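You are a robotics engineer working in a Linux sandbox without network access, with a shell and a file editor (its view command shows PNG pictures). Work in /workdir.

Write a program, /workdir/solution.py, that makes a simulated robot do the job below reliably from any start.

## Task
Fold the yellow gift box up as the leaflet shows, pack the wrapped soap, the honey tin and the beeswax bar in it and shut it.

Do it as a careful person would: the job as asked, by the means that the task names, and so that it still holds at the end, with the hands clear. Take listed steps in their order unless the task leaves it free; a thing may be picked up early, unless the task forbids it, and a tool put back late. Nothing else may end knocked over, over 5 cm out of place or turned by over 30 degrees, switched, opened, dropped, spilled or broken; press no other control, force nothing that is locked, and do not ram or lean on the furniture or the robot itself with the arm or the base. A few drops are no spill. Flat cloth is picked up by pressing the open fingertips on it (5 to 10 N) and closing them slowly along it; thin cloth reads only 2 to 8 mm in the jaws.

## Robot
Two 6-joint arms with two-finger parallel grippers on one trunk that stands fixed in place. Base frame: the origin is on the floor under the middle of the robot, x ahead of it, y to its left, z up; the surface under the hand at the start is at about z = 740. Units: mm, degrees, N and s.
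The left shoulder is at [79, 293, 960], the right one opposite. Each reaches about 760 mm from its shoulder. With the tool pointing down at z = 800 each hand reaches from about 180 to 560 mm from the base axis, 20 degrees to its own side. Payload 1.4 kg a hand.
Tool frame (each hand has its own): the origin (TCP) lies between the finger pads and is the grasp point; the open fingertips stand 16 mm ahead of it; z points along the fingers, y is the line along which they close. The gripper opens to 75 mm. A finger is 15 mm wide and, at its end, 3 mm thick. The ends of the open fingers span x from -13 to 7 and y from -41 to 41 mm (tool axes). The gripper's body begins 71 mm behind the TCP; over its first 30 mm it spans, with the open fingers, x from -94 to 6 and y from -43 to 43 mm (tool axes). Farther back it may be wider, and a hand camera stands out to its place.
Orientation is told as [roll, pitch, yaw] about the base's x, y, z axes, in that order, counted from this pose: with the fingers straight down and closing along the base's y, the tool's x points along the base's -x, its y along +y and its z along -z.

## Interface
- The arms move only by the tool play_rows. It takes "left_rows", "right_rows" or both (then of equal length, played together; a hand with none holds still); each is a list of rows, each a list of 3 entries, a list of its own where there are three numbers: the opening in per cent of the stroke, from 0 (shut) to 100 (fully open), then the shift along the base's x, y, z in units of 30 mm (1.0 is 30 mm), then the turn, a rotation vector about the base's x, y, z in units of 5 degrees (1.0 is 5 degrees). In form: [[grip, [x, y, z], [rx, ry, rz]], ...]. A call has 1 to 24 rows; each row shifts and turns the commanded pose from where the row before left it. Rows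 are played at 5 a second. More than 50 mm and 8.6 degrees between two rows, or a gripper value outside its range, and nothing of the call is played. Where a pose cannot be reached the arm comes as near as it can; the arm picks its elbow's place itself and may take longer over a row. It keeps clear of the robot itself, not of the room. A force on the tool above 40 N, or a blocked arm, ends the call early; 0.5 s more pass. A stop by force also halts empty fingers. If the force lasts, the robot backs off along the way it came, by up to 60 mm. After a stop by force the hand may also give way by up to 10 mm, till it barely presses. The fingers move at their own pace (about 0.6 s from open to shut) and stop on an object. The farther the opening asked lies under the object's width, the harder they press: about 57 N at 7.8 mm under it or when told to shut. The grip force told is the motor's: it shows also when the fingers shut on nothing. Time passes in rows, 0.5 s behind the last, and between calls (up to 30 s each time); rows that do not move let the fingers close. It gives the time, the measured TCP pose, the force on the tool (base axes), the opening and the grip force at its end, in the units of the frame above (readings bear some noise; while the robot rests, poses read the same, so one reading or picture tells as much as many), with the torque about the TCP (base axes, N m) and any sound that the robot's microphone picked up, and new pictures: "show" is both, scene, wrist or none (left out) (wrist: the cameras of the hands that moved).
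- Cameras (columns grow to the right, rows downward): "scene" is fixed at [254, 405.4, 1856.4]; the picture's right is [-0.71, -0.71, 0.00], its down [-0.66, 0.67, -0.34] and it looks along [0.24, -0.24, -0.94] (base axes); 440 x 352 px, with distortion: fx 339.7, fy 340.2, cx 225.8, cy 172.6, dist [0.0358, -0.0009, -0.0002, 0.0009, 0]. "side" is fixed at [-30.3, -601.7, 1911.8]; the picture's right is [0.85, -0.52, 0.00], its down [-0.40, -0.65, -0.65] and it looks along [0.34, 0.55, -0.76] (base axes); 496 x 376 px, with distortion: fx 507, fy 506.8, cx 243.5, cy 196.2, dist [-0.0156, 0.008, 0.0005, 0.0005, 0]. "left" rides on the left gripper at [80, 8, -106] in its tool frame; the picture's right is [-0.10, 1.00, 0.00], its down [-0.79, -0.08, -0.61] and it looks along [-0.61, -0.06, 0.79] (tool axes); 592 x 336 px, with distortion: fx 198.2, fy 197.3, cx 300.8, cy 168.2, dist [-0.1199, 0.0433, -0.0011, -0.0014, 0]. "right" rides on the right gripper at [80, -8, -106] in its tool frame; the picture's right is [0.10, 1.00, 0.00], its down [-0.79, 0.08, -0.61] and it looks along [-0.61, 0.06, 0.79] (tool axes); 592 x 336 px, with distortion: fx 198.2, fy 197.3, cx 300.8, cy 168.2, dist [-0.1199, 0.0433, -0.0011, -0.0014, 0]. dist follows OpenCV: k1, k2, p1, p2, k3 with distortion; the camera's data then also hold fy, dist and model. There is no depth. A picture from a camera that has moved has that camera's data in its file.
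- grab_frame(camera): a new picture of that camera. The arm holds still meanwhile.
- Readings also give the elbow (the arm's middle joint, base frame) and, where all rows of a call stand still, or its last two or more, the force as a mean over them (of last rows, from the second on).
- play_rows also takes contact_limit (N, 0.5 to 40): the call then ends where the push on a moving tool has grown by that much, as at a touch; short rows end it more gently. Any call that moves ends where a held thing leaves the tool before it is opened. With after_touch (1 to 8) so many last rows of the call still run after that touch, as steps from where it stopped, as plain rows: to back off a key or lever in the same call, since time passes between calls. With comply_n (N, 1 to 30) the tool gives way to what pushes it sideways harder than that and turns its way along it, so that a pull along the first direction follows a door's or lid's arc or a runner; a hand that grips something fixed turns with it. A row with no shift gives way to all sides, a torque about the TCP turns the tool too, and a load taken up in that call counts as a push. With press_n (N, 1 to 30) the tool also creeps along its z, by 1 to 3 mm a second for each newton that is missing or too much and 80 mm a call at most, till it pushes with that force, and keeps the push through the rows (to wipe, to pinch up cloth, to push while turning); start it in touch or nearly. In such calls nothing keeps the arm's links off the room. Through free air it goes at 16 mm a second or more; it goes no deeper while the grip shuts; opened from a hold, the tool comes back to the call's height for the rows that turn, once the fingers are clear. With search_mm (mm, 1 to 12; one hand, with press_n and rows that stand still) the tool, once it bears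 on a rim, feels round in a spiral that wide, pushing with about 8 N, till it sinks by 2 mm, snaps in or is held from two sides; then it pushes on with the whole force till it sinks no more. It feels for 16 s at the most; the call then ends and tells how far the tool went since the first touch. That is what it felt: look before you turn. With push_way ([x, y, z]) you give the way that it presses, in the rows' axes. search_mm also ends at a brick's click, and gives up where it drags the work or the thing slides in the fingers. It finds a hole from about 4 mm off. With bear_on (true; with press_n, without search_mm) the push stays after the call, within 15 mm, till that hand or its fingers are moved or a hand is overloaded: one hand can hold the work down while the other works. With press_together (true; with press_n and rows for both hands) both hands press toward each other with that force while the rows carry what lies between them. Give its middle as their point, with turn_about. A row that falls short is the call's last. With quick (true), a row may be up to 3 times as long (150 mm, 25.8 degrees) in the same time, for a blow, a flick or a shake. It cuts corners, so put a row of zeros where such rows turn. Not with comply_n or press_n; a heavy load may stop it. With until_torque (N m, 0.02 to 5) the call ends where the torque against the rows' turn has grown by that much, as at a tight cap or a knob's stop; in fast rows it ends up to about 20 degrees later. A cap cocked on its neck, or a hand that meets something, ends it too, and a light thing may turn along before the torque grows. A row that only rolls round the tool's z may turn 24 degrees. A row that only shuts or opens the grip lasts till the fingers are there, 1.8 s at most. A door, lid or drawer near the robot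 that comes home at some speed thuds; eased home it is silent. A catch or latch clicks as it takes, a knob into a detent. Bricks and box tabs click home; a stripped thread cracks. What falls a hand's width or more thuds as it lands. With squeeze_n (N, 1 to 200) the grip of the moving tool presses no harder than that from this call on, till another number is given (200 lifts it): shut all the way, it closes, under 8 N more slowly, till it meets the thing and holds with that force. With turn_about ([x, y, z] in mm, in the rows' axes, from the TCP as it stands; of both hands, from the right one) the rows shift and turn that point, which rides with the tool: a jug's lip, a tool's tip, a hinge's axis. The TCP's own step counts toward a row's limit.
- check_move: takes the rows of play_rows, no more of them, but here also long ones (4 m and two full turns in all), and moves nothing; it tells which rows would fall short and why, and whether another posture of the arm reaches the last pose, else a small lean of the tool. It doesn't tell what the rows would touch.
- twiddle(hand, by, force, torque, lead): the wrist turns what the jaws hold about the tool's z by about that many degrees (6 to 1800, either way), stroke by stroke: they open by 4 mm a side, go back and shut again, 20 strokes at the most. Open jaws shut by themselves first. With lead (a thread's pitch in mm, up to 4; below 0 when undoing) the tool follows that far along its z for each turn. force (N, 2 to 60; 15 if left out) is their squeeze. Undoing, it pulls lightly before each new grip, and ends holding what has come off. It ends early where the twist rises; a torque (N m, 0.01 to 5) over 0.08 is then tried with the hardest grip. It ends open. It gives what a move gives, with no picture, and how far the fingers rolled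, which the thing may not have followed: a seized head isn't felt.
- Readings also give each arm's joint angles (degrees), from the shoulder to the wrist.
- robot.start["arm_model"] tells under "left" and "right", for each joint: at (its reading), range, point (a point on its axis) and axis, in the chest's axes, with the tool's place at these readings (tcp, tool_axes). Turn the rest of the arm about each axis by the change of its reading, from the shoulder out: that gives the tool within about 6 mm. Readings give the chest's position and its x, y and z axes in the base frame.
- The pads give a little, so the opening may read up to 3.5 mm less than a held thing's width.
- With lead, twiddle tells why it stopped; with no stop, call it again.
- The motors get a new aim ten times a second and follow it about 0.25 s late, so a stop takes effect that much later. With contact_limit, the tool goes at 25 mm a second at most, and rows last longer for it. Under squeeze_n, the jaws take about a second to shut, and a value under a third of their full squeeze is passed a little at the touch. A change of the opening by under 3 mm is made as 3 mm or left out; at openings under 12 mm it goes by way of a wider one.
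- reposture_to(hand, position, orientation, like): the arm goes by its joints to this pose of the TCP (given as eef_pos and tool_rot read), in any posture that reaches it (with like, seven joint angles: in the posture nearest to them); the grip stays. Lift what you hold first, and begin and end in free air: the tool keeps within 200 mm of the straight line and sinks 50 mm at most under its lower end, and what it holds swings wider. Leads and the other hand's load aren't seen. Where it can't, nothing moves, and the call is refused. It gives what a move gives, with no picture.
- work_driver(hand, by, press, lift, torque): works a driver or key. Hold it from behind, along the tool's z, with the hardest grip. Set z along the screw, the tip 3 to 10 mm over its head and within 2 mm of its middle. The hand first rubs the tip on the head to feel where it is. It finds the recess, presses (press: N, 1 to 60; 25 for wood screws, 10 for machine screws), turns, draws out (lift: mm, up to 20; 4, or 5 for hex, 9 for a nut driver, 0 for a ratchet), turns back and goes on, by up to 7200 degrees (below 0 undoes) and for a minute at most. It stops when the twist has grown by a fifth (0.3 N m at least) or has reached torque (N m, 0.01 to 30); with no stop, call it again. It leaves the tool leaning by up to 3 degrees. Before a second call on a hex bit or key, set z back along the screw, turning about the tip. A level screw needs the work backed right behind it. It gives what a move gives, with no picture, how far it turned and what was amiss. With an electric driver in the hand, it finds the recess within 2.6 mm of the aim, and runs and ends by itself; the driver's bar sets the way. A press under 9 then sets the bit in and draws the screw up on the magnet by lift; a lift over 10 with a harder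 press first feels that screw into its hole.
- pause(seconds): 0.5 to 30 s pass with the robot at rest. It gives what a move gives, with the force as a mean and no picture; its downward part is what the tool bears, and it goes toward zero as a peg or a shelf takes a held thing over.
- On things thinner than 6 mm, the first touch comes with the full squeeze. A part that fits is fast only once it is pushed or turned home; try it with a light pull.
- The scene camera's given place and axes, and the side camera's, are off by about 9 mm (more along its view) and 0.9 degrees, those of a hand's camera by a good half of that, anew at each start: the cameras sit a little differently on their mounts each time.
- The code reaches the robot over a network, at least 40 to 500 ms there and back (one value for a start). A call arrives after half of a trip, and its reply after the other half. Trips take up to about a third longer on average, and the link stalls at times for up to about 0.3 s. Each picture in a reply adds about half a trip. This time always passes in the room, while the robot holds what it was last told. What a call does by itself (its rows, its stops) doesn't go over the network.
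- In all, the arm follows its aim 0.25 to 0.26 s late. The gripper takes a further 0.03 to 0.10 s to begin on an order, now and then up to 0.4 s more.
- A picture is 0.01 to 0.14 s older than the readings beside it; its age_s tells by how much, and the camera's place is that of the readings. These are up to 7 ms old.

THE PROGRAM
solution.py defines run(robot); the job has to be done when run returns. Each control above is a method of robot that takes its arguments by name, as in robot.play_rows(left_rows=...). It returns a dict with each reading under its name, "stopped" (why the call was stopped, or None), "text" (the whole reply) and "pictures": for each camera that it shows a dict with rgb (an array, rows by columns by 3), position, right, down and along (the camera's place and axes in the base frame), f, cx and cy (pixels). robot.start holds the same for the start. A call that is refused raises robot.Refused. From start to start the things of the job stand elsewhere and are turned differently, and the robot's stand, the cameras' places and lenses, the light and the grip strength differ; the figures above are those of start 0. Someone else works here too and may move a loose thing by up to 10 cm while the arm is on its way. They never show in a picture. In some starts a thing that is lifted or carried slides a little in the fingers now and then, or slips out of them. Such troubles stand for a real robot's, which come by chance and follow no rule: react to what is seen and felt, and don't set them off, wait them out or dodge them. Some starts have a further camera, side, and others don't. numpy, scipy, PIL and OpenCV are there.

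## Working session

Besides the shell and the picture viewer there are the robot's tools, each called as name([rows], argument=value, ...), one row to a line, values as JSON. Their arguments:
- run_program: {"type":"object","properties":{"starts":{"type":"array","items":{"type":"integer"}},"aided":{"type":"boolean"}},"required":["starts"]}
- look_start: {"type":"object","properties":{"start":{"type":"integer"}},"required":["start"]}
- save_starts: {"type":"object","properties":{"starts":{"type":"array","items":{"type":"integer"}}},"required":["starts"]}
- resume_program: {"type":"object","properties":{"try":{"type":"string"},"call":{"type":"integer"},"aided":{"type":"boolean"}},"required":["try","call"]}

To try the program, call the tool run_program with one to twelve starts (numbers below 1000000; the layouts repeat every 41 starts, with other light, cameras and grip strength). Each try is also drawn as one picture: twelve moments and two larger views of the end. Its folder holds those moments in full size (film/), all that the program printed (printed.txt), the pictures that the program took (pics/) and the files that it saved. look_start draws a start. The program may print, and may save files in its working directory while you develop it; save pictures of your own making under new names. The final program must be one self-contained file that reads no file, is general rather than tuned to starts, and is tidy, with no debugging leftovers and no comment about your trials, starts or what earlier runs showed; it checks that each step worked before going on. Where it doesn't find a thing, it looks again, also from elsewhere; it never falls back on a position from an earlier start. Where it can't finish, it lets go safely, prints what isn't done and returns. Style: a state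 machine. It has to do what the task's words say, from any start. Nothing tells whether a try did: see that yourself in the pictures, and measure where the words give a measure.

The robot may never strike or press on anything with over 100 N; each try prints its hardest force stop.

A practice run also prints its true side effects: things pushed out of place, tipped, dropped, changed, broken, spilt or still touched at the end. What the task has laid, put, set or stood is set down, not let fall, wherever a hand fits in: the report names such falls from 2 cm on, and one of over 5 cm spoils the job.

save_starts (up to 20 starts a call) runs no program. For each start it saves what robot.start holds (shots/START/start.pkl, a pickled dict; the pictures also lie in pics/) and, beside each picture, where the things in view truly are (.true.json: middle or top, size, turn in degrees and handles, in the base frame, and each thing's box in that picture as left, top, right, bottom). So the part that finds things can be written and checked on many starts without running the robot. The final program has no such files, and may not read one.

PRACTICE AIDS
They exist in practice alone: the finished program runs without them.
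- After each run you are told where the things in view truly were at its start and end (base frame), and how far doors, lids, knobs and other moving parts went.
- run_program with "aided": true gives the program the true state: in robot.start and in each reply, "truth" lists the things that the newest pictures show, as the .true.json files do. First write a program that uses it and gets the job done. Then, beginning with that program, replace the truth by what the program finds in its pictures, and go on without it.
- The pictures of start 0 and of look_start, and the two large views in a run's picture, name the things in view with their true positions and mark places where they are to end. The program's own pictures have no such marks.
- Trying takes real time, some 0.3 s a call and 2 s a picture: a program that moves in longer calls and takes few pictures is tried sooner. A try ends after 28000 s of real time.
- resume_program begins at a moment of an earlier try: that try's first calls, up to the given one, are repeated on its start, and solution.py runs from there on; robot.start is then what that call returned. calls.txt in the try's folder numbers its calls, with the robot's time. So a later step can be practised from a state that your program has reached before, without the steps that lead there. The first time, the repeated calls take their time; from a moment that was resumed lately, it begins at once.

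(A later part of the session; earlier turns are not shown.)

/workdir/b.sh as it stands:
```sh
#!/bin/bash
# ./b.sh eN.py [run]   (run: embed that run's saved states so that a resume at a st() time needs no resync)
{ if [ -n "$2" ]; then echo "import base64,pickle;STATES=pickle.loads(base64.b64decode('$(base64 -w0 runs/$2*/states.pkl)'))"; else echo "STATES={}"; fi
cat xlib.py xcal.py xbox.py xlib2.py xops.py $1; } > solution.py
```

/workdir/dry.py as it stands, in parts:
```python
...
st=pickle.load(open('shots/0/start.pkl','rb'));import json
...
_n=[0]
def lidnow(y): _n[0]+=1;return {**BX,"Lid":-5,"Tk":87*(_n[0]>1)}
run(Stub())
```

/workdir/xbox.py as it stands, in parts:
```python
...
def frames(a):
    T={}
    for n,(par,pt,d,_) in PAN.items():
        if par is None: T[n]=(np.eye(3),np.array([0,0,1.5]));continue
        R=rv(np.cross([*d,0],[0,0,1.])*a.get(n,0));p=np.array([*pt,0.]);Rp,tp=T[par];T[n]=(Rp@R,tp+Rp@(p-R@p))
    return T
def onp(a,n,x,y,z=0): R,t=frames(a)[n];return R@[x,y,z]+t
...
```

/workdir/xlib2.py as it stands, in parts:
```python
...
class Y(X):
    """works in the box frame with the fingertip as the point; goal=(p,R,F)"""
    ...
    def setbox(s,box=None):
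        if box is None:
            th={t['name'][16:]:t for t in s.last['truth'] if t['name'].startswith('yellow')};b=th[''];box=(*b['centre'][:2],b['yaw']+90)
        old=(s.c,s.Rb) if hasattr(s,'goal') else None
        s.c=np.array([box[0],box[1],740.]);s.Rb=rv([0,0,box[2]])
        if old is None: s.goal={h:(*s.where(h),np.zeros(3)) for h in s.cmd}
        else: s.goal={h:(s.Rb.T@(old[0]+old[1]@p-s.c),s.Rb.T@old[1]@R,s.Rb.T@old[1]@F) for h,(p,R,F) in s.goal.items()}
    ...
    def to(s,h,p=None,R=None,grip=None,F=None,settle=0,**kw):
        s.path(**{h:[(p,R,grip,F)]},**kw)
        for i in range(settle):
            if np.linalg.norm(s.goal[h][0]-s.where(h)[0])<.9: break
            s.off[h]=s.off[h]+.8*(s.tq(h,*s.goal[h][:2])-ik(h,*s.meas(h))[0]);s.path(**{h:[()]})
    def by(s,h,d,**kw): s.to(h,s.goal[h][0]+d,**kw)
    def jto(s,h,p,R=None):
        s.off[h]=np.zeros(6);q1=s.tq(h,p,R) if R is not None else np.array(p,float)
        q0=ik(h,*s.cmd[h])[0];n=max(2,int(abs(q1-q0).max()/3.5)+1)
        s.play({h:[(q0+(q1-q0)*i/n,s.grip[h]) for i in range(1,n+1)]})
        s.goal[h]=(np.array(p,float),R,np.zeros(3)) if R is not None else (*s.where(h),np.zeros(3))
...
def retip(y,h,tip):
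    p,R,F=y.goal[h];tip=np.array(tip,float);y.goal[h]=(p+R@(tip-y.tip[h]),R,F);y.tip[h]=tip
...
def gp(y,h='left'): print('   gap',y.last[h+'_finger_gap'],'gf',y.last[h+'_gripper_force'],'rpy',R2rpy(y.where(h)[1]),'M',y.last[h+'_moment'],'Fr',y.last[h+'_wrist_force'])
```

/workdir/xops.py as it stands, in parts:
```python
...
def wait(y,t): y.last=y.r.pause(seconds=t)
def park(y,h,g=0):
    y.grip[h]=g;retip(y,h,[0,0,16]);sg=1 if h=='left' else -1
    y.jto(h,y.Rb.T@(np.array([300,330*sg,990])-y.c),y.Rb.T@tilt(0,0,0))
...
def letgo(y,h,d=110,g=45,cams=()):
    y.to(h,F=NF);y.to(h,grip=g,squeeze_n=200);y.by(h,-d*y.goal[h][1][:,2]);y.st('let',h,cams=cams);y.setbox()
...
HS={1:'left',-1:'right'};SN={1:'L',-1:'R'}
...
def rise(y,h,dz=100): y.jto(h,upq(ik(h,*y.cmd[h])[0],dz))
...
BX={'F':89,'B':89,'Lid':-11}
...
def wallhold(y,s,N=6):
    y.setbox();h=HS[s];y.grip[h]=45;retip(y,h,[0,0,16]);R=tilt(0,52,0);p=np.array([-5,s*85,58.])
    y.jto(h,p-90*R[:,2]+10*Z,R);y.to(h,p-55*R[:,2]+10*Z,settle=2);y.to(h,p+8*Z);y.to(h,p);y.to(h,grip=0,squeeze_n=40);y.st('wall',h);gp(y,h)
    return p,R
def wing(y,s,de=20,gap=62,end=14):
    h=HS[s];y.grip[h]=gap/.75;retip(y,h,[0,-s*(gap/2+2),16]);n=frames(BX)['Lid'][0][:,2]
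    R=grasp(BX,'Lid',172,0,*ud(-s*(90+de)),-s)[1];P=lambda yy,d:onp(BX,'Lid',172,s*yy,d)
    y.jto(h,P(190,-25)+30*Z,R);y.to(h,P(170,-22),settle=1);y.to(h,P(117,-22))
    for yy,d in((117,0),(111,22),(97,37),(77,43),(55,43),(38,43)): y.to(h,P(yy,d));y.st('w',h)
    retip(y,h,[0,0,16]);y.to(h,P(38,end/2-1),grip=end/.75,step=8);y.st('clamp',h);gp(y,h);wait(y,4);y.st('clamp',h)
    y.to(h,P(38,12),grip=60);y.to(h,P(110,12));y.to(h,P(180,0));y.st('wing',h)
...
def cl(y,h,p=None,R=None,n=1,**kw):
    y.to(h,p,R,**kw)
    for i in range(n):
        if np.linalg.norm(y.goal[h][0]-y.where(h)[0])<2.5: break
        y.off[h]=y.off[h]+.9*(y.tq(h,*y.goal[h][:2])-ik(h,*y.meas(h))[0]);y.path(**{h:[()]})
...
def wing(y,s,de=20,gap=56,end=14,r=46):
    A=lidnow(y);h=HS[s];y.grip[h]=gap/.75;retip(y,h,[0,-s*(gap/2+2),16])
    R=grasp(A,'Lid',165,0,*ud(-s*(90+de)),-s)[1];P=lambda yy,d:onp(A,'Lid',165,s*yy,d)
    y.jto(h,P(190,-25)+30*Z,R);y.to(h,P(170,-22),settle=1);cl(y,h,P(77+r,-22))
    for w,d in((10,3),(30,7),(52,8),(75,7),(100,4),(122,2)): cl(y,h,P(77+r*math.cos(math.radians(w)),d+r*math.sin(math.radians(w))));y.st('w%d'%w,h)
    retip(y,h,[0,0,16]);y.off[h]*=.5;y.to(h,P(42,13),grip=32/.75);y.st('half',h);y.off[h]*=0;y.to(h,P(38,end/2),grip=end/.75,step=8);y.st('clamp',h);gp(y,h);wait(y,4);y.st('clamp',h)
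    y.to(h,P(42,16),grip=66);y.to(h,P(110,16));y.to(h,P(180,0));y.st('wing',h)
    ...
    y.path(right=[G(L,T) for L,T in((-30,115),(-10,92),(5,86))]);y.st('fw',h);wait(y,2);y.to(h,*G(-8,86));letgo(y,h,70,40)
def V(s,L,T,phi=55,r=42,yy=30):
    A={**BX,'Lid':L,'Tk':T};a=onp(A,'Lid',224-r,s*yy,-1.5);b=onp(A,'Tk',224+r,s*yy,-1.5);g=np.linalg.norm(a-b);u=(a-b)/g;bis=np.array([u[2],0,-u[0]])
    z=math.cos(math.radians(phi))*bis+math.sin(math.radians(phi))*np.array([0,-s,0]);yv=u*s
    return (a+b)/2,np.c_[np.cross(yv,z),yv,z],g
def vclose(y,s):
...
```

```bash
cd /workdir; cut -c1-220 runs/051_start0/printed.txt | sed 's/LI=.*LW/LW/; s/RFe.*RW/RW/;s/RI.*RW/RW/' | sed -n 4,14p; grep -n "745.7" runs/051*/calls.txt
cat > e28.py <<'E'
def run(robot):
    y=Y(robot);y.setbox();rise(y,'left',60);wallhold(y,-1);y.to('right',F=-6*Z)
    wing(y,1);vclose(y,1)
    park(y,'left');y.st('end',cams=['left','scene']);lidnow(y)
E
./b.sh e28.py 051;python3 dry.py 745.7 2>&1 | tail -30 | cut -c1-300
```

```text
   gap 9.0 gf 38.3 rpy [ -0.  -52.2  -0. ] M [-0.01, 0.07, -0.07] Fr [-1.8, -0.1, 1.3]
NOW {'LW': 1.0, 'B': 89.3, 'Lid': -11.1}
669.4_tk r [ 77.1 -50.1 199.2] goal [ 77.6 -52.  195.4] F [0.1 0.2 0. ] B=89.3 F=89.4 LW=1.0 Lid=-12.7 RW=6.3 Tk=2.0 (452, 207, 741, -18, 0)
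   gap 2.2 gf 35.2 rpy [ 38.9 -71.4  52.8] M [0.04, -0.01, 0.04] Fr [-0.1, -1.2, 0.4]
672.6_tk50 r [ 61.7 -49.2 194.3] goal [ 65.7 -52.  190.1] F [ 4.7  7.4 -2.5] B=88.6 F=89.4 LW=1.0 Lid=-11.7 RW=6.3 Tk=46.6 (454, 207, 742, -17, 0)
675.3_tk90 r [ 67.3 -48.9 177.8] goal [ 73.8 -52.  174.6] F [ 4.6  3.3 -1.2] B=87.2 F=89.4 LW=1.0 Lid=-17.7 RW=6.3 Tk=84.6 (454, 207, 741, -17, 0)
677.7_tk120 r [ 86.1 -48.3 159.6] goal [ 90.8 -52.  155.8] F [ 5.2  2.4 -1.5] B=85.3 F=89.4 LW=1.0 Lid=-27.3 RW=6.3 Tk=114.0 (454, 207, 742, -17, 0)
679.9_tk146 r [102.1 -47.5 140.5] goal [107.4 -52.  133.5] F [ 4.6 -0.3 -1.8] B=85.0 F=89.4 LW=1.0 Lid=-38.2 RW=3.5 Tk=137.7 (454, 207, 742, -17, 0)
685.6_tk100 r [102.6 -47.8 140.5] goal [107.4 -52.  133.5] F [ 4.5 -0.3 -1.8] B=85.0 F=89.4 LW=1.0 Lid=-38.5 RW=3.3 Tk=137.9 (454, 207, 742, -17, 0)
687.7_fw r [ 28.  -52.3 174.8] goal [ 20.9 -52.  173.6] F [-4.4 -7.7  1.5] B=90.4 F=89.4 LW=1.0 Lid=-8.1 RW=4.7 Tk=92.1 (451, 204, 742, -19, 1)
695.2_let r [  26.6 -117.6  179.5] goal [  26.3 -119.6  182.1] F [-1.8 -3.1  0.6] B=90.4 F=89.4 LW=1.0 Lid=-15.0 RO=89.7 RT=79.7 RW=4.7 Tk=81.7 (451, 204, 742, -19, 1)
417:417 745.7 s play_rows
restored
. wall . w10 . w30 . w52 . w75 . w100 . w122 . half . clamp . clamp . wing . astride . V100 . V112 . V122 . let . L15 . L30 . L42 . L52 . L62 . open . press . press . press . pressed . free . free . end 
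```

resume_program(try="051_start0", call=417, aided=true)

```text
start 0: the program crashed; ended at 801 s after 36 calls; force stops 0; side effects: gift box right side is still touched; gift box right inner is still touched; picture: runs/052_start0/film.png
truly, at the start (base frame, mm): yellow gift box middle [371.0, 201.0, 741.0], turned -100.0 degrees; wrapped soap middle [510.0, -228.0, 756.0], turned -108.0 degrees; yellow gift box inside top [375.0, 200.0, 743.0], turned -100.0 degrees; honey tin middle [338.0, -181.0, 757.0], turned -105.0 degrees; beeswax bar middle [425.0, -204.0, 756.0], turned -101.0 degrees; goods board middle [425.0, -204.0, 744.0], turned -105.0 degrees; yellow gift box front wall middle [284.0, 216.0, 741.0], turned to 0.0 degrees (shut 90.0, open 0.0); yellow gift box back wall middle [458.0, 186.0, 741.0], turned to -0.0 degrees (shut 90.0, open 0.0); yellow gift box right outer wall middle [349.0, 78.0, 741.0], turned to -0.0 degrees (shut 90.0, open 0.0); yellow gift box right front ear middle [267.0, 110.0, 741.0], turned to -0.0 degrees (shut 90.0, open 0.0); yellow gift box right back ear middle [437.0, 80.0, 741.0], turned to 0.0 degrees (shut 90.0, open 0.0); yellow gift box left front ear middle [304.0, 322.0, 741.0], turned to -0.0 degrees (shut 90.0, open 0.0); yellow gift box left outer wall middle [392.0, 324.0, 741.0], turned to -0.0 degrees (shut 90.0, open 0.0); yellow gift box right wall top middle [342.0, 39.0, 741.0], turned to 0.0 degrees (shut 90.0, open 0.0); yellow gift box left back ear middle [474.0, 292.0, 741.0], turned to 0.0 degrees (shut 90.0, open 0.0); yellow gift box left wall top middle [399.0, 363.0, 741.0], turned to 0.0 degrees (shut 90.0, open 0.0)
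truly, at the end (base frame, mm): yellow gift box middle [457.0, 119.0, 741.0], turned -45.0 degrees; wrapped soap middle [474.0, 107.0, 751.0], turned -136.0 degrees; yellow gift box inside top [460.0, 122.0, 743.0], turned -45.0 degrees; honey tin middle [466.0, 108.0, 769.0], turned -124.0 degrees; beeswax bar middle [436.0, 137.0, 751.0], turned -134.0 degrees; yellow gift box right wall top middle [518.0, 59.0, 815.0], turned to 80.1 degrees (shut 90.0, open 0.0); yellow gift box right inner wall middle [516.0, 62.0, 780.0], turned to 100.2 degrees (shut 90.0, open 0.0); yellow gift box right front ear middle [498.0, 39.0, 777.0], turned to 89.5 degrees (shut 90.0, open 0.0); yellow gift box right outer wall middle [520.0, 57.0, 778.0], turned to 89.8 degrees (shut 90.0, open 0.0); yellow gift box right lid wing middle [538.0, 94.0, 869.0], turned to 94.6 degrees (shut 90.0, open 0.0); yellow gift box front wall middle [421.0, 82.0, 778.0], turned to 89.6 degrees (shut 90.0, open 0.0); yellow gift box back wall middle [494.0, 156.0, 778.0], turned to 90.2 degrees (shut 90.0, open 0.0); yellow gift box left lid wing middle [432.0, 199.0, 869.0], turned to 94.6 degrees (shut 90.0, open 0.0); yellow gift box lid middle [503.0, 165.0, 863.0], turned to -16.3 degrees (shut 90.0, open 0.0); yellow gift box left wall top middle [397.0, 179.0, 815.0], turned to 80.7 degrees (shut 90.0, open 0.0); yellow gift box left outer wall middle [394.0, 181.0, 778.0], turned to 89.7 degrees (shut 90.0, open 0.0)
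truly, parts that move: yellow gift box front wall turns from 90 (shut) to 0 (open) degrees: 0 at the start, 0 to 89.6 on the way, 89.6 at the end; yellow gift box back wall turns from 90 (shut) to 0 (open) degrees: -0 at the start, -0 to 91.1 on the way, 90.2 at the end; yellow gift box right outer wall turns from 90 (shut) to 0 (open) degrees: -0 at the start, -0 to 90.3 on the way, 89.8 at the end; yellow gift box right front ear turns from 90 (shut) to 0 (open) degrees: -0 at the start, -0 to 90 on the way, 89.5 at the end; yellow gift box right back ear turns from 90 (shut) to 0 (open) degrees: 0 at the start, 0 to 0 on the way, 0 at the end; yellow gift box left front ear turns from 90 (shut) to 0 (open) degrees: -0 at the start, -0 to -0 on the way, -0 at the end; yellow gift box left outer wall turns from 90 (shut) to 0 (open) degrees: -0 at the start, -0 to 90.3 on the way, 89.7 at the end; yellow gift box right wall top turns from 90 (shut) to 0 (open) degrees: 0 at the start, 0 to 81.4 on the way, 80.1 at the end
89.7 LT=80.7 LW=7.6 RFe=89.5 RI=100.1 RO=90.0 RT=80.2 RW=94.6 (456, 119, 741, 46, 0)
781.6_w30 l [ 35.  117.3 120.1] goal [ 33.3 116.8 121.7] F [-2.1 -1.6  0.9] B=91.0 F=89.5 LI=98.7 LO=89.7 LT=80.7 LW=23.3 RFe=90.0 RI=100.0 RO=90.3 RT=80.3 RW=94.6 (456, 119, 742, 46, 0)
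782.7_w52 l [ 17.2 105.3 125.6] goal [ 19.6 105.3 125.6] F [-1.5 -1.   0. ] B=91.0 F=89.5 LI=98.7 LO=89.7 LT=80.7 LW=52.7 RFe=89.5 RI=100.0 RO=89.9 RT=80.3 RW=94.6 (456, 119, 742, 46, 0)
784.5_w75 l [  9.7  88.9 128.5] goal [ 12.7  88.9 127.6] F [-0.2 -1.9  0.2] F=89.5 LI=98.7 LO=89.7 LT=80.7 LW=78.4 Lid=-13.1 RFe=89.5 RI=100.0 RO=89.9 RT=80.2 RW=94.6 (456, 119, 741, 46, 0)
786.5_w100 l [ 13.6  68.9 127.3] goal [ 14.7  69.  127. ] F [ 0.2 -2.9 -0.3] F=89.5 LI=98.7 LO=89.7 LT=80.7 LW=103.5 Lid=-16.8 RFe=89.5 RI=100.0 RO=89.9 RT=80.2 RW=94.6 (456, 119, 741, 46, 0)
788.3_w122 l [ 22.3  51.8 125.7] goal [ 22.7  52.6 124.7] F [ 0.6 -1.8 -0.3] F=89.5 LI=98.7 LT=80.7 LW=125.6 Lid=-19.7 RFe=89.5 RI=100.1 RO=89.9 RT=80.2 RW=94.6 Tk=77.7 (456, 119, 741, 46, 0)
789.7_half l [ 48.8  43.3 116.9] goal [ 49.6  42.  117. ] F [ 0.5 -2.4 -0.2] F=89.5 LI=98.7 LT=80.7 LW=141.6 Lid=-19.3 RFe=89.5 RI=100.1 RO=89.9 RT=80.2 RW=94.6 Tk=77.7 (456, 119, 741, 46, 0)
791.3_clamp l [ 55.   39.7 116.3] goal [ 55.4  38.  115.4] F [-0.1 -1.5 -0.8] B=90.1 F=89.6 LT=80.7 LW=163.6 Lid=-16.4 RFe=89.7 RI=99.8 RO=90.2 RT=80.5 RW=94.6 Tk=76.6 (457, 119, 743, 46, 1)
   gap 14.9 gf 0.1 rpy [-40.3 -64.6 -52.4] M [0.04, -0.12, 0.04] Fr [-3.0, -0.6, -1.8]
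796.0_clamp l [ 54.4  39.5 115.8] goal [ 55.4  38.  115.4] F [ 0.1 -1.4 -0.7] B=90.1 F=89.6 LT=80.7 LW=162.7 Lid=-16.3 RFe=89.7 RI=99.9 RO=90.2 RT=80.4 RW=94.6 Tk=76.6 (457, 119, 742, 45, 1)
800.5_wing l [ 59.7 179.9 110.1] goal [ 62.1 180.  113.4] F [-0.2  2.6  1.6] B=90.2 F=89.6 LO=89.7 LT=80.7 LW=94.6 Lid=-16.3 RFe=89.5 RI=100.2 RO=89.8 RT=80.1 RW=94.6 (457, 119, 741, 45, 0)
NOW {'RW': 94.6, 'B': 90.2, 'LW': 94.6, 'Lid': -16.3}
Traceback (most recent call last):
  File "solution.py", line 525, in run
    wing(y,1);vclose(y,1)
              ~~~~~~^^^^^
  File "solution.py", line 515, in vclose
    A=lidnow(y);h=HS[s];y.grip[h]=100;retip(y,h,[7,0,16]);L0,T0=A['Lid'],A['Tk']
                                                                         ~^^^^^^
KeyError: 'Tk'
```

```bash
cd /workdir; sed -i "s/L0,T0=A\['Lid'\],A\['Tk'\]/L0,T0=A['Lid'],A.get('Tk',77)/" xops.py; grep -n " 800.5" runs/052*/calls.txt
cat > e28.py <<'E'
def run(robot):
    y=Y(robot);y.setbox();vclose(y,1)
    park(y,'left');y.st('end',cams=['left','scene']);lidnow(y)
E
./b.sh e28.py 052;python3 dry.py 800.5 2>&1 | tail -30 | cut -c1-300
```

```text
451:451 800.5 s play_rows
restored
UNREACH left [116.  103.7 167.9] [-23.3  84.9  44.2 153.9   9.8 -96.5]
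UNREACH left [106.   89.4 168.9] [ -21.    84.    47.   155.4    7.7 -100.1]
UNREACH left [ 96.   75.1 170. ] [ -18.7   83.4   49.8  158.9    5.7 -105.9]
UNREACH left [ 85.6  60.  171.1] [ -16.3   83.    53.8  166.3    3.7 -117.1]
UNREACH left [ 75.1  45.  172.2] [ -13.9   81.2   64.   182.1    2.3 -141.6]
UNREACH left [ 64.6  30.  173.3] [ -11.4   73.9   85.4 -149.2    2.   174.9]
. astride . V100 . V112 . V122 . let . L15 . L30 . L42 . L52 . L62 . open . press . press . press . pressed . free . free . end 
```

```bash
cd /workdir; sed -i 's/"Lid":-5,"Tk":87\*(_n\[0\]>1)/"Lid":-16,"Tk":77/' dry.py; python3 dry.py 800.5 2>&1 | tail -30 | cut -c1-300; sed -i 's/def V(s,L,T,phi=55/def V(s,L,T,phi=65/' xops.py; ./b.sh e28.py 052; python3 dry.py 800.5 2>&1 | tail -30 | cut -c1-300
```

```text
restored
. astride . V100 . V112 . V122 . let . L15 . L30 . L42 . L52 . L62 . open . press . press . press . pressed . free . free . end 
restored
. astride . V100 . V112 . V122 . let . L15 . L30 . L42 . L52 . L62 . open . press . press . press . pressed . free . free . end 
```

resume_program(try="052_start0", call=451, aided=true)

```text
start 0: the program ran to its end; ended at 863 s after 44 calls; force stops 0; side effects: gift box lid is still touched; gift box flap is still touched; gift box does not stay where it was left; honey tin does not stay where it was left; walnut soap does not stay where it was left; wax bar does not stay where it was left; picture: runs/053_start0/film.png
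truly, at the start (base frame, mm): yellow gift box middle [371.0, 201.0, 741.0], turned -100.0 degrees; wrapped soap middle [510.0, -228.0, 756.0], turned -108.0 degrees; yellow gift box inside top [375.0, 200.0, 743.0], turned -100.0 degrees; honey tin middle [338.0, -181.0, 757.0], turned -105.0 degrees; beeswax bar middle [425.0, -204.0, 756.0], turned -101.0 degrees; goods board middle [425.0, -204.0, 744.0], turned -105.0 degrees; yellow gift box front wall middle [284.0, 216.0, 741.0], turned to 0.0 degrees (shut 90.0, open 0.0); yellow gift box back wall middle [458.0, 186.0, 741.0], turned to -0.0 degrees (shut 90.0, open 0.0); yellow gift box right outer wall middle [349.0, 78.0, 741.0], turned to -0.0 degrees (shut 90.0, open 0.0); yellow gift box right front ear middle [267.0, 110.0, 741.0], turned to -0.0 degrees (shut 90.0, open 0.0); yellow gift box right back ear middle [437.0, 80.0, 741.0], turned to 0.0 degrees (shut 90.0, open 0.0); yellow gift box left front ear middle [304.0, 322.0, 741.0], turned to -0.0 degrees (shut 90.0, open 0.0); yellow gift box left outer wall middle [392.0, 324.0, 741.0], turned to -0.0 degrees (shut 90.0, open 0.0); yellow gift box right wall top middle [342.0, 39.0, 741.0], turned to 0.0 degrees (shut 90.0, open 0.0); yellow gift box left back ear middle [474.0, 292.0, 741.0], turned to 0.0 degrees (shut 90.0, open 0.0); yellow gift box left wall top middle [399.0, 363.0, 741.0], turned to 0.0 degrees (shut 90.0, open 0.0)
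truly, at the end (base frame, mm): yellow gift box middle [183.0, 299.0, 894.0], turned -2.0 degrees; wrapped soap middle [217.0, 310.0, 848.0], turned -87.0 degrees; beeswax bar middle [198.0, 312.0, 884.0], turned -87.0 degrees; yellow gift box tuck flap middle [342.0, 329.0, 977.0], turned to 72.6 degrees (shut 90.0, open 0.0); yellow gift box left lid wing middle [254.0, 332.0, 1015.0], turned to 94.3 degrees (shut 90.0, open 0.0); yellow gift box lid middle [289.0, 358.0, 948.0], turned to 2.0 degrees (shut 90.0, open 0.0); yellow gift box left wall top middle [208.0, 306.0, 1004.0], turned to 80.8 degrees (shut 90.0, open 0.0); yellow gift box right lid wing middle [323.0, 329.0, 882.0], turned to 94.1 degrees (shut 90.0, open 0.0); yellow gift box left inner wall middle [179.0, 303.0, 984.0], turned to 98.6 degrees (shut 90.0, open 0.0); yellow gift box back wall middle [212.0, 353.0, 909.0], turned to 89.8 degrees (shut 90.0, open 0.0); yellow gift box left outer wall middle [174.0, 303.0, 990.0], turned to 89.7 degrees (shut 90.0, open 0.0); yellow gift box front wall middle [218.0, 250.0, 913.0], turned to 89.6 degrees (shut 90.0, open 0.0); yellow gift box right wall top middle [287.0, 303.0, 853.0], turned to 80.1 degrees (shut 90.0, open 0.0); yellow gift box right inner wall middle [255.0, 300.0, 839.0], turned to 100.2 degrees (shut 90.0, open 0.0); yellow gift box right outer wall middle [256.0, 300.0, 833.0], turned to 89.7 degrees (shut 90.0, open 0.0); yellow gift box right front ear middle [255.0, 271.0, 836.0], turned to 89.5 degrees (shut 90.0, open 0.0)
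truly, parts that move: yellow gift box front wall turns from 90 (shut) to 0 (open) degrees: 0 at the start, 0 to 89.6 on the way, 89.6 at the end; yellow gift box back wall turns from 90 (shut) to 0 (open) degrees: -0 at the start, -0 to 91.1 on the way, 89.8 at the end; yellow gift box right outer wall turns from 90 (shut) to 0 (open) degrees: -0 at the start, -0 to 90.3 on the way, 89.7 at the end; yellow gift box right front ear turns from 90 (shut) to 0 (open) degrees: -0 at the start, -0 to 89.5 on the way, 89.5 at the end; yellow gift box right back ear turns from 90 (shut) to 0 (open) degrees: 0 at the start, 0 to 0 on the way, 0 at the end; yellow gift box left front ear turns from 90 (shut) to 0 (open) degrees: -0 at the start, -0 to 89.5 on the way, 89.5 at the end; yellow gift box left outer wall turns from 90 (shut) to 0 (open) degrees: -0 at the start, -0 to 89.7 on the way, 89.7 at the end; yellow gift box right wall top turns from 90 (shut) to 0 (open) degrees: 0 at the start, 0 to 80.5 on the way, 80.1 at the end
3 RT=79.6 RW=94.4 Tk=126.8 (457, 119, 741, 45, 0)
NOW {'Tk': 126.7, 'Lid': 18.3, 'LW': 94.4, 'RW': 94.4, 'B': 91.0}
824.2_L42 l [  0.7  28.2 119.1] goal [ -4.9  30.  114.4] F [-0.4 -1.2 -3. ] B=91.1 F=89.6 LFe=89.5 LI=98.7 LO=89.7 LT=80.7 LW=94.4 Lid=24.4 RT=79.6 RW=94.4 Tk=129.8 (457, 119, 741, 46, 0)
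NOW {'Tk': 129.6, 'LW': 94.4, 'Lid': 24.4, 'B': 91.1, 'RW': 94.4}
825.9_L52 l [ -4.9  27.9 111.4] goal [-10.9  30.  103.8] F [-1.   0.6 -1.9] B=91.1 F=89.6 LFe=89.5 LI=98.7 LO=89.7 LT=80.7 LW=94.4 Lid=33.0 RT=79.6 RW=94.4 Tk=130.4 (457, 119, 741, 46, 0)
NOW {'Tk': 130.3, 'LW': 94.4, 'Lid': 33.0, 'B': 91.1, 'RW': 94.4}
827.5_L62 l [-10.6  27.5 102. ] goal [-15.   30.   92.3] F [-0.8  0.4 -2.6] B=91.1 F=89.6 LFe=89.5 LI=98.7 LO=89.7 LT=80.7 LW=94.4 Lid=42.7 RT=79.6 RW=94.4 Tk=130.3 (457, 119, 741, 46, 0)
NOW {'Tk': 130.3, 'LW': 94.4, 'Lid': 42.7, 'B': 91.1, 'RW': 94.4}
830.0_open l [ 21.3  23.7 121.7] goal [  3.4  30.  103.8] F [-3.2  0.5 -4.1] B=91.0 F=89.6 LFe=89.5 LI=98.7 LO=89.7 LT=80.7 LW=94.4 Lid=13.5 RI=99.8 RT=79.6 RW=94.4 Tk=85.8 (453, 107, 742, 46, 0)
830.9_press l [ 12.   19.3 118.7] goal [-6.7 25.  99.1] F [-2.6 -0.8 -5.2] B=91.0 F=89.6 LFe=89.5 LI=98.7 LO=89.7 LT=80.7 LW=94.4 Lid=12.7 RI=99.8 RT=79.6 RW=94.4 Tk=88.3 (449, 97, 741, 47, 0)
831.8_press l [ 11.   17.9 109.1] goal [-10.1  25.   88.4] F [-2.6 -0.6 -7.3] B=91.0 F=89.6 LFe=89.5 LI=98.7 LO=89.7 LT=80.7 LW=94.4 Lid=12.6 RI=99.8 RT=79.6 RW=94.4 Tk=96.2 (447, 93, 742, 47, 0)
832.7_press l [ 4.9 26.7 82.1] goal [-11.5  25.   77.3] F [-2.9  0.6 -5.9] B=91.0 F=89.6 LFe=89.5 LI=98.7 LO=89.7 LT=80.7 LW=94.4 Lid=13.4 RI=99.8 RT=79.6 RW=94.4 Tk=112.6 (436, 86, 741, 46, 0)
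839.0_pressed l [-9.8 48.3 48.7] goal [-11.5  25.   77.3] F [-3.1  2.7 -8.8] B=90.8 F=89.6 LFe=89.5 LI=98.6 LO=89.7 LT=80.7 LW=94.6 Lid=9.7 RI=99.8 RT=79.6 RW=94.4 Tk=112.7 (419, 78, 741, 46, 0)
842.7_free l [-13.2  27.4 150.5] goal [-11.5  25.  157.3] F [-0.2  1.2  1.1] B=89.6 F=89.6 LFe=89.5 LI=98.6 LO=89.7 LT=80.7 LW=94.3 Lid=8.3 RO=89.7 RT=79.6 RW=94.3 Tk=60.2 (416, 72, 741, 44, 0)
853.4_free l [-13.2  26.9 151. ] goal [-11.5  25.  157.3] F [-0.1  1.3  1.1] B=89.6 F=89.6 LFe=89.5 LI=98.6 LO=89.7 LT=80.7 LW=94.3 Lid=8.3 RO=89.7 RT=79.6 RW=94.3 Tk=60.2 (416, 72, 741, 44, 0)
861.3_end l [ 40.6 255.4 246.6] goal [ 38.2 260.2 250. ] F [-0.5  0.9  3.5] B=89.8 F=89.6 LFe=89.5 LI=98.6 LO=89.7 LT=80.8 LW=94.3 Lid=2.0 RI=100.2 RT=80.1 RW=94.1 Tk=72.6 (183, 299, 894, 88, 63)
NOW {'Tk': 72.6, 'LW': 94.3, 'Lid': 2.0, 'RW': 94.1, 'B': 89.8}
```

```bash
cd /workdir; cut -c1-220 runs/053_start0/printed.txt | sed 's/L[FI]e*=.*LW/LW/; s/RFe.*RW/RW/;s/R[IT]=.*RW/RW/' | sed -n 1,16p; grep -n " 827.5" runs/053*/calls.txt
```

```text
restored
NOW {'RW': 94.6, 'B': 90.2, 'LW': 94.6, 'Lid': -16.3}
809.2_astride l [ 58.4  30.4 160.3] goal [ 59.   30.  160.5] F [-0.1 -0.9  0.4] B=90.2 F=89.6 LW=94.6 Lid=-16.3 RW=94.6 Tk=76.3 (457, 119, 741, 45, 0)
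810.6_V100 l [ 53.   28.8 154.2] goal [ 52.   30.  152.7] F [-0.6 -0.3 -2.3] B=90.2 F=89.6 LW=94.6 Lid=-12.5 RW=94.6 Tk=94.5 (457, 119, 741, 45, 0)
   gap 56.1 gf 0.7 rpy [-74.1 -31.8 -29.4] M [-0.13, 0.1, -0.04] Fr [5.9, 3.0, -1.8]
811.7_V112 l [ 48.7  28.2 152. ] goal [ 48.1  30.  148.2] F [-0.1 -1.6 -2.1] B=90.2 F=89.6 LW=94.6 Lid=-10.0 RW=94.6 Tk=105.5 (457, 119, 741, 45, 0)
   gap 49.0 gf 0.1 rpy [-68.8 -39.4 -32.7] M [-0.06, -0.06, -0.02] Fr [-3.3, 0.4, 2.5]
812.9_V122 l [ 44.1  27.3 149.6] goal [ 44.1  30.  144.2] F [ 0.  -1.1 -2.4] B=90.4 F=89.6 LW=94.6 Lid=-8.3 RW=94.6 Tk=115.2 (457, 119, 741, 45, 0)
   gap 43.1 gf 0.0 rpy [-62. -47. -37.] M [-0.07, 0.02, -0.04] Fr [2.1, 1.3, 1.1]
817.2_let r [-77.2 -82.4 117.8] goal [-82.3 -83.6 119.6] F [-1.4 -0.   1.3] B=90.4 F=89.6 LW=94.6 Lid=-8.3 RW=94.6 Tk=115.3 (457, 119, 741, 45, 0)
820.4_L15 l [ 22.4  27.6 136.3] goal [ 19.4  30.  136.3] F [-0.2 -0.7 -3. ] B=90.8 F=89.6 LW=94.4 Lid=3.7 RW=94.4 Tk=126.0 (457, 119, 741, 45, 0)
NOW {'Tk': 126.0, 'Lid': 3.7, 'LW': 94.4, 'RW': 94.4, 'B': 90.8}
822.3_L30 l [  6.9  28.4 126.7] goal [  4.6  30.  125.5] F [-0.3 -0.3 -2.9] B=91.0 F=89.6 LW=94.4 Lid=18.3 RW=94.4 Tk=126.8 (457, 119, 741, 45, 0)
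NOW {'Tk': 126.7, 'Lid': 18.3, 'LW': 94.4, 'RW': 94.4, 'B': 91.0}
824.2_L42 l [  0.7  28.2 119.1] goal [ -4.9  30.  114.4] F [-0.4 -1.2 -3. ] B=91.1 F=89.6 LW=94.4 Lid=24.4 RW=94.4 Tk=129.8 (457, 119, 741, 46, 0)
NOW {'Tk': 129.6, 'LW': 94.4, 'Lid': 24.4, 'B': 91.1, 'RW': 94.4}
478:478 827.5 s play_rows
```

```bash
cd /workdir; cat >> xops.py <<'E'
def vclose(y,s):
    A=lidnow(y);h=HS[s];y.grip[h]=100;retip(y,h,[7,0,16]);L0,T0=A['Lid'],A.get('Tk',77);nl=lambda L:frames({**BX,'Lid':L})['Lid'][0][:,2]
    p,R,g=V(s,L0,T0);y.jto(h,p-90*R[:,2],R);y.to(h,p-55*R[:,2],settle=1);cl(y,h,p);y.st('astride',h)
    for L,T in((L0+3,100),(L0+6,112),(L0+10,124)): p,R,g=V(s,L,T);y.to(h,p,R,grip=g/.75,F=-2*Z,squeeze_n=200);y.st('V%d'%T,h);gp(y,h)
    letgo(y,HS[-s],100);y.by(HS[-s],[0,-s*80,40])
    for L in(12,26,38,48,56,63): p,R,g=V(s,L,124);cl(y,h,p,R,F=(1.5+L/40)*nl(L)-1.5*Z);y.st('L%d'%L,h);gp(y,h);lidnow(y)
    retip(y,h,[7,s*g/2,16]);R=V(s,29,122)[1];y.tip[h]=np.array([7,s*37.5,16]);y.to(h,None,R,grip=100,F=4*nl(63));y.st('open',h)
    for L in(70,80,90): cl(y,h,onp({**BX,'Lid':L},'Lid',224-35,s*25,-1.5),F=nl(L)*(L-45)/6);y.st('press',h)
    y.to(h,F=-15*Z);wait(y,4);y.st('pressed',h);y.off[h]*=0;y.to(h,F=NF);y.by(h,80*Z);y.st('free',h);wait(y,10);y.st('free',h)
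E
cat > e28.py <<'E'
def run(robot):
    y=Y(robot);y.setbox();vclose(y,1)
    y.st('end',cams=['left','scene']);lidnow(y)
E
./b.sh e28.py 052;python3 dry.py 800.5 2>&1 | tail -30 | cut -c1-300
```

```text
restored
. astride . V100 . V112 . V124 . let . L12 . L26 . L38 . L48 . L56 . L63 . open . press . press . press . pressed . free . free . end 
```

resume_program(try="052_start0", call=451, aided=true)

```text
start 0: the program ran to its end; ended at 861 s after 50 calls; force stops 0; side effects: gift box flap is still touched; picture: runs/054_start0/film.png
truly, at the start (base frame, mm): yellow gift box middle [371.0, 201.0, 741.0], turned -100.0 degrees; wrapped soap middle [510.0, -228.0, 756.0], turned -108.0 degrees; yellow gift box inside top [375.0, 200.0, 743.0], turned -100.0 degrees; honey tin middle [338.0, -181.0, 757.0], turned -105.0 degrees; beeswax bar middle [425.0, -204.0, 756.0], turned -101.0 degrees; goods board middle [425.0, -204.0, 744.0], turned -105.0 degrees; yellow gift box front wall middle [284.0, 216.0, 741.0], turned to 0.0 degrees (shut 90.0, open 0.0); yellow gift box back wall middle [458.0, 186.0, 741.0], turned to -0.0 degrees (shut 90.0, open 0.0); yellow gift box right outer wall middle [349.0, 78.0, 741.0], turned to -0.0 degrees (shut 90.0, open 0.0); yellow gift box right front ear middle [267.0, 110.0, 741.0], turned to -0.0 degrees (shut 90.0, open 0.0); yellow gift box right back ear middle [437.0, 80.0, 741.0], turned to 0.0 degrees (shut 90.0, open 0.0); yellow gift box left front ear middle [304.0, 322.0, 741.0], turned to -0.0 degrees (shut 90.0, open 0.0); yellow gift box left outer wall middle [392.0, 324.0, 741.0], turned to -0.0 degrees (shut 90.0, open 0.0); yellow gift box right wall top middle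 [342.0, 39.0, 741.0], turned to 0.0 degrees (shut 90.0, open 0.0); yellow gift box left back ear middle [474.0, 292.0, 741.0], turned to 0.0 degrees (shut 90.0, open 0.0); yellow gift box left wall top middle [399.0, 363.0, 741.0], turned to 0.0 degrees (shut 90.0, open 0.0)
truly, at the end (base frame, mm): yellow gift box middle [421.0, 79.0, 741.0], turned -45.0 degrees; wrapped soap middle [442.0, 67.0, 751.0], turned -135.0 degrees; honey tin middle [437.0, 69.0, 769.0], turned -122.0 degrees; beeswax bar middle [401.0, 103.0, 751.0], turned -133.0 degrees; yellow gift box tuck flap middle [423.0, 81.0, 916.0], turned to 74.2 degrees (shut 90.0, open 0.0); yellow gift box left lid wing middle [380.0, 144.0, 858.0], turned to 94.5 degrees (shut 90.0, open 0.0); yellow gift box lid middle [452.0, 110.0, 864.0], turned to 9.9 degrees (shut 90.0, open 0.0); yellow gift box left wall top middle [361.0, 139.0, 815.0], turned to 80.7 degrees (shut 90.0, open 0.0); yellow gift box right lid wing middle [487.0, 39.0, 858.0], turned to 94.4 degrees (shut 90.0, open 0.0); yellow gift box right wall top middle [482.0, 20.0, 815.0], turned to 79.6 degrees (shut 90.0, open 0.0); yellow gift box left inner wall middle [364.0, 137.0, 780.0], turned to 98.7 degrees (shut 90.0, open 0.0); yellow gift box left outer wall middle [358.0, 142.0, 778.0], turned to 89.7 degrees (shut 90.0, open 0.0); yellow gift box back wall middle [458.0, 116.0, 778.0], turned to 89.7 degrees (shut 90.0, open 0.0); yellow gift box front wall middle [385.0, 43.0, 778.0], turned to 89.4 degrees (shut 90.0, open 0.0); yellow gift box right front ear middle [462.0, -1.0, 777.0], turned to 89.5 degrees (shut 90.0, open 0.0); yellow gift box right outer wall middle [484.0, 17.0, 778.0], turned to 89.7 degrees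 (shut 90.0, open 0.0)
truly, parts that move: yellow gift box front wall turns from 90 (shut) to 0 (open) degrees: 0 at the start, 0 to 89.6 on the way, 89.4 at the end; yellow gift box back wall turns from 90 (shut) to 0 (open) degrees: -0 at the start, -0 to 91.1 on the way, 89.7 at the end; yellow gift box right outer wall turns from 90 (shut) to 0 (open) degrees: -0 at the start, -0 to 89.8 on the way, 89.7 at the end; yellow gift box right front ear turns from 90 (shut) to 0 (open) degrees: -0 at the start, -0 to 89.5 on the way, 89.5 at the end; yellow gift box right back ear turns from 90 (shut) to 0 (open) degrees: 0 at the start, 0 to 0 on the way, 0 at the end; yellow gift box left front ear turns from 90 (shut) to 0 (open) degrees: -0 at the start, -0 to -0 on the way, -0 at the end; yellow gift box left outer wall turns from 90 (shut) to 0 (open) degrees: -0 at the start, -0 to 89.7 on the way, 89.7 at the end; yellow gift box right wall top turns from 90 (shut) to 0 (open) degrees: 0 at the start, 0 to 80.1 on the way, 79.6 at the end
456, 117, 741, 46, 0)
   gap 42.5 gf 2.1 rpy [  39.   -58.7 -124.3] M [0.03, 0.09, -0.01] Fr [-1.1, 2.5, 6.8]
NOW {'Tk': 131.1, 'LW': 94.4, 'Lid': 34.6, 'B': 91.1, 'RW': 94.5}
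830.6_L56 l [-12.7  30.4 100.5] goal [-12.   30.   99.2] F [-0.5 -0.1 -3. ] B=91.0 F=89.6 LI=98.7 LO=89.7 LT=80.7 LW=94.4 Lid=42.4 RFe=89.5 RI=99.8 RT=79.6 RW=94.5 Tk=133.1 (455, 115, 741, 47, 0)
   gap 42.2 gf 1.1 rpy [  51.2  -53.8 -135.2] M [-0.01, -0.08, 0.06] Fr [-1.8, 1.0, 4.7]
NOW {'Tk': 133.1, 'LW': 94.4, 'Lid': 42.4, 'B': 91.0, 'RW': 94.5}
832.2_L63 l [-15.4  30.   93.2] goal [-14.6  30.   91.1] F [-0.8  1.4 -2.3] B=91.1 F=89.6 LI=98.7 LO=89.7 LT=80.7 LW=94.4 Lid=49.7 RFe=89.5 RI=99.8 RT=79.6 RW=94.5 Tk=133.3 (454, 115, 741, 47, 0)
   gap 42.2 gf 2.1 rpy [  58.8  -48.6 -141.2] M [-0.1, -0.06, 0.0] Fr [-0.5, 1.5, 4.5]
NOW {'Tk': 133.3, 'LW': 94.4, 'Lid': 49.7, 'B': 91.1, 'RW': 94.5}
834.7_open l [ 15.5  24.9 113.6] goal [  2.9  30.  102.9] F [-3.9  2.4 -3.2] B=91.0 F=89.4 LI=98.7 LO=89.7 LT=80.7 LW=94.4 Lid=14.5 RI=99.8 RO=89.7 RT=79.6 RW=94.4 Tk=97.9 (450, 102, 741, 48, 0)
836.5_press l [ -2.1  20.3 106. ] goal [-6.7 25.  99.1] F [-3.1 -0.7 -6.1] B=91.0 F=89.4 LI=98.7 LO=89.7 LT=80.7 LW=94.4 Lid=12.3 RFe=89.5 RI=99.8 RT=79.6 RW=94.4 Tk=104.3 (438, 84, 741, 47, 0)
837.4_press l [-8.3 24.5 88.7] goal [-10.1  25.   88.4] F [-2.2 -1.6 -7.4] B=91.0 F=89.4 LI=98.7 LO=89.7 LT=80.7 LW=94.4 Lid=14.6 RI=99.8 RO=89.7 RT=79.6 RW=94.4 Tk=114.3 (430, 79, 741, 47, 0)
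839.2_press l [-8.8 22.5 83.6] goal [-11.5  25.   77.3] F [ -0.3  -7.1 -14.2] B=90.6 F=89.4 LI=98.7 LO=89.7 LT=80.7 LW=95.1 Lid=16.9 RI=99.8 RO=89.7 RT=79.6 RW=94.4 Tk=115.0 (430, 77, 741, 46, 0)
845.5_pressed l [-10.6  25.3  77.9] goal [-11.5  25.   77.3] F [ -0.1  -7.8 -22.8] B=90.5 F=89.4 LI=98.7 LO=89.7 LT=80.7 LW=95.1 Lid=17.2 RI=99.8 RO=89.7 RT=79.6 RW=94.4 Tk=115.0 (430, 77, 741, 46, 0)
849.1_free l [-12.7  26.7 152.2] goal [-11.5  25.  157.3] F [-0.5  2.1  1.4] B=89.7 F=89.4 LI=98.7 LO=89.7 LT=80.7 LW=94.5 Lid=9.8 RFe=89.5 RO=89.7 RT=79.6 RW=94.4 Tk=74.3 (421, 79, 742, 45, 0)
859.8_free l [-12.5  26.5 152.7] goal [-11.5  25.  157.3] F [-0.4  1.9  1.2] B=89.7 F=89.4 LI=98.7 LO=89.7 LT=80.7 LW=94.5 Lid=9.8 RFe=89.5 RO=89.7 RT=79.6 RW=94.4 Tk=74.2 (421, 79, 741, 45, 0)
859.8_end l [-12.5  26.5 152.7] goal [-11.5  25.  157.3] F [-0.4  1.9  1.2] B=89.7 F=89.4 LI=98.7 LO=89.7 LT=80.7 LW=94.5 Lid=9.9 RFe=89.5 RO=89.7 RT=79.6 RW=94.4 Tk=74.2 (421, 79, 741, 45, 0)
NOW {'Tk': 74.2, 'LW': 94.5, 'Lid': 9.9, 'RW': 94.4, 'B': 89.7}
```

```bash
cd /workdir; cut -c1-220 runs/054_start0/printed.txt | grep -v NOW | sed 's/L[FI]e*=.*LW/LW/; s/RFe.*RW/RW/;s/R[IT]=.*RW/RW/' | sed -n 1,24p
```

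```text
restored
809.2_astride l [ 58.6  31.  157.9] goal [ 59.   30.  160.5] F [-1.4  1.4 -2.8] B=90.2 F=89.6 LT=80.7 LW=94.6 Lid=-16.3 RW=94.6 Tk=76.3 (457, 119, 741, 45, 0)
810.6_V100 l [ 53.1  30.4 148.6] goal [ 52.   30.  152.7] F [-0.8  0.1 -3.4] B=90.2 F=89.6 LT=80.7 LW=94.6 Lid=-12.4 RW=94.6 Tk=104.1 (457, 119, 741, 45, 0)
   gap 56.1 gf 1.0 rpy [-72.9 -31.2 -30. ] M [-0.08, 0.06, -0.02] Fr [6.5, 0.5, -1.0]
811.8_V112 l [ 48.3  30.6 146. ] goal [ 48.1  30.  148.2] F [-0.4 -0.7 -3.1] B=90.3 F=89.6 LT=80.7 LW=94.4 Lid=-8.8 RW=94.5 Tk=116.3 (457, 119, 741, 45, 0)
   gap 49.3 gf 0.5 rpy [-67.2 -38.5 -33.5] M [-0.1, 0.02, 0.0] Fr [5.7, 0.6, -0.8]
812.9_V124 l [ 43.5  29.9 141. ] goal [ 44.4  30.  143.5] F [-0.2  0.1 -3.4] B=90.4 F=89.6 LT=80.7 LW=94.4 Lid=-8.5 RW=94.5 Tk=127.6 (457, 119, 741, 45, 0)
   gap 42.2 gf 0.7 rpy [-59.4 -46.9 -39.2] M [-0.13, 0.05, -0.08] Fr [2.8, 1.8, 0.7]
817.2_let r [-76.9 -81.8 117.7] goal [-82.3 -83.6 119.6] F [-1.8  0.   1.6] B=90.4 F=89.6 LT=80.7 LW=94.4 Lid=-8.9 RW=94.5 Tk=127.3 (458, 119, 741, 45, 0)
821.4_L12 l [ 18.8  31.4 133.5] goal [ 23.2  30.  137.4] F [-0.6 -0.8 -2. ] B=91.0 F=89.6 LW=94.4 Lid=6.7 RW=94.5 Tk=127.8 (458, 119, 741, 45, 0)
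   gap 42.5 gf 1.9 rpy [-36.4 -59.  -58. ] M [-0.04, -0.02, -0.04] Fr [3.8, 0.5, 0.4]
824.1_L26 l [  5.7  31.7 124.6] goal [  8.9  30.  128.4] F [-0.5 -0.6 -2.1] B=91.1 F=89.6 LW=94.4 Lid=20.1 RW=94.5 Tk=128.2 (457, 119, 741, 46, 0)
   gap 42.5 gf 1.4 rpy [ -7.8 -64.1 -83. ] M [-0.05, 0.04, 0.02] Fr [3.1, 0.8, 0.3]
825.8_L38 l [ -2.2  31.9 117.7] goal [ -1.3  30.  118.1] F [-0.7 -1.4 -3.5] B=91.1 F=89.6 LW=94.4 Lid=26.3 RW=94.5 Tk=130.5 (456, 117, 742, 46, 0)
   gap 42.5 gf 1.6 rpy [  20.7  -63.4 -108.3] M [-0.03, 0.09, 0.0] Fr [4.8, 0.5, 0.8]
827.5_L48 l [ -7.9  31.7 109.3] goal [ -8.  30. 108.] F [-0.9  0.5 -1.8] B=91.1 F=89.6 LW=94.4 Lid=34.6 RW=94.5 Tk=131.2 (456, 117, 741, 46, 0)
   gap 42.5 gf 2.1 rpy [  39.   -58.7 -124.3] M [0.03, 0.09, -0.01] Fr [-1.1, 2.5, 6.8]
830.6_L56 l [-12.7  30.4 100.5] goal [-12.   30.   99.2] F [-0.5 -0.1 -3. ] B=91.0 F=89.6 LW=94.4 Lid=42.4 RW=94.5 Tk=133.1 (455, 115, 741, 47, 0)
   gap 42.2 gf 1.1 rpy [  51.2  -53.8 -135.2] M [-0.01, -0.08, 0.06] Fr [-1.8, 1.0, 4.7]
832.2_L63 l [-15.4  30.   93.2] goal [-14.6  30.   91.1] F [-0.8  1.4 -2.3] B=91.1 F=89.6 LW=94.4 Lid=49.7 RW=94.5 Tk=133.3 (454, 115, 741, 47, 0)
   gap 42.2 gf 2.1 rpy [  58.8  -48.6 -141.2] M [-0.1, -0.06, 0.0] Fr [-0.5, 1.5, 4.5]
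834.7_open l [ 15.5  24.9 113.6] goal [  2.9  30.  102.9] F [-3.9  2.4 -3.2] B=91.0 F=89.4 LW=94.4 Lid=14.5 RW=94.4 Tk=97.9 (450, 102, 741, 48, 0)
836.5_press l [ -2.1  20.3 106. ] goal [-6.7 25.  99.1] F [-3.1 -0.7 -6.1] B=91.0 F=89.4 LW=94.4 Lid=12.3 RW=94.4 Tk=104.3 (438, 84, 741, 47, 0)
837.4_press l [-8.3 24.5 88.7] goal [-10.1  25.   88.4] F [-2.2 -1.6 -7.4] B=91.0 F=89.4 LW=94.4 Lid=14.6 RW=94.4 Tk=114.3 (430, 79, 741, 47, 0)
```

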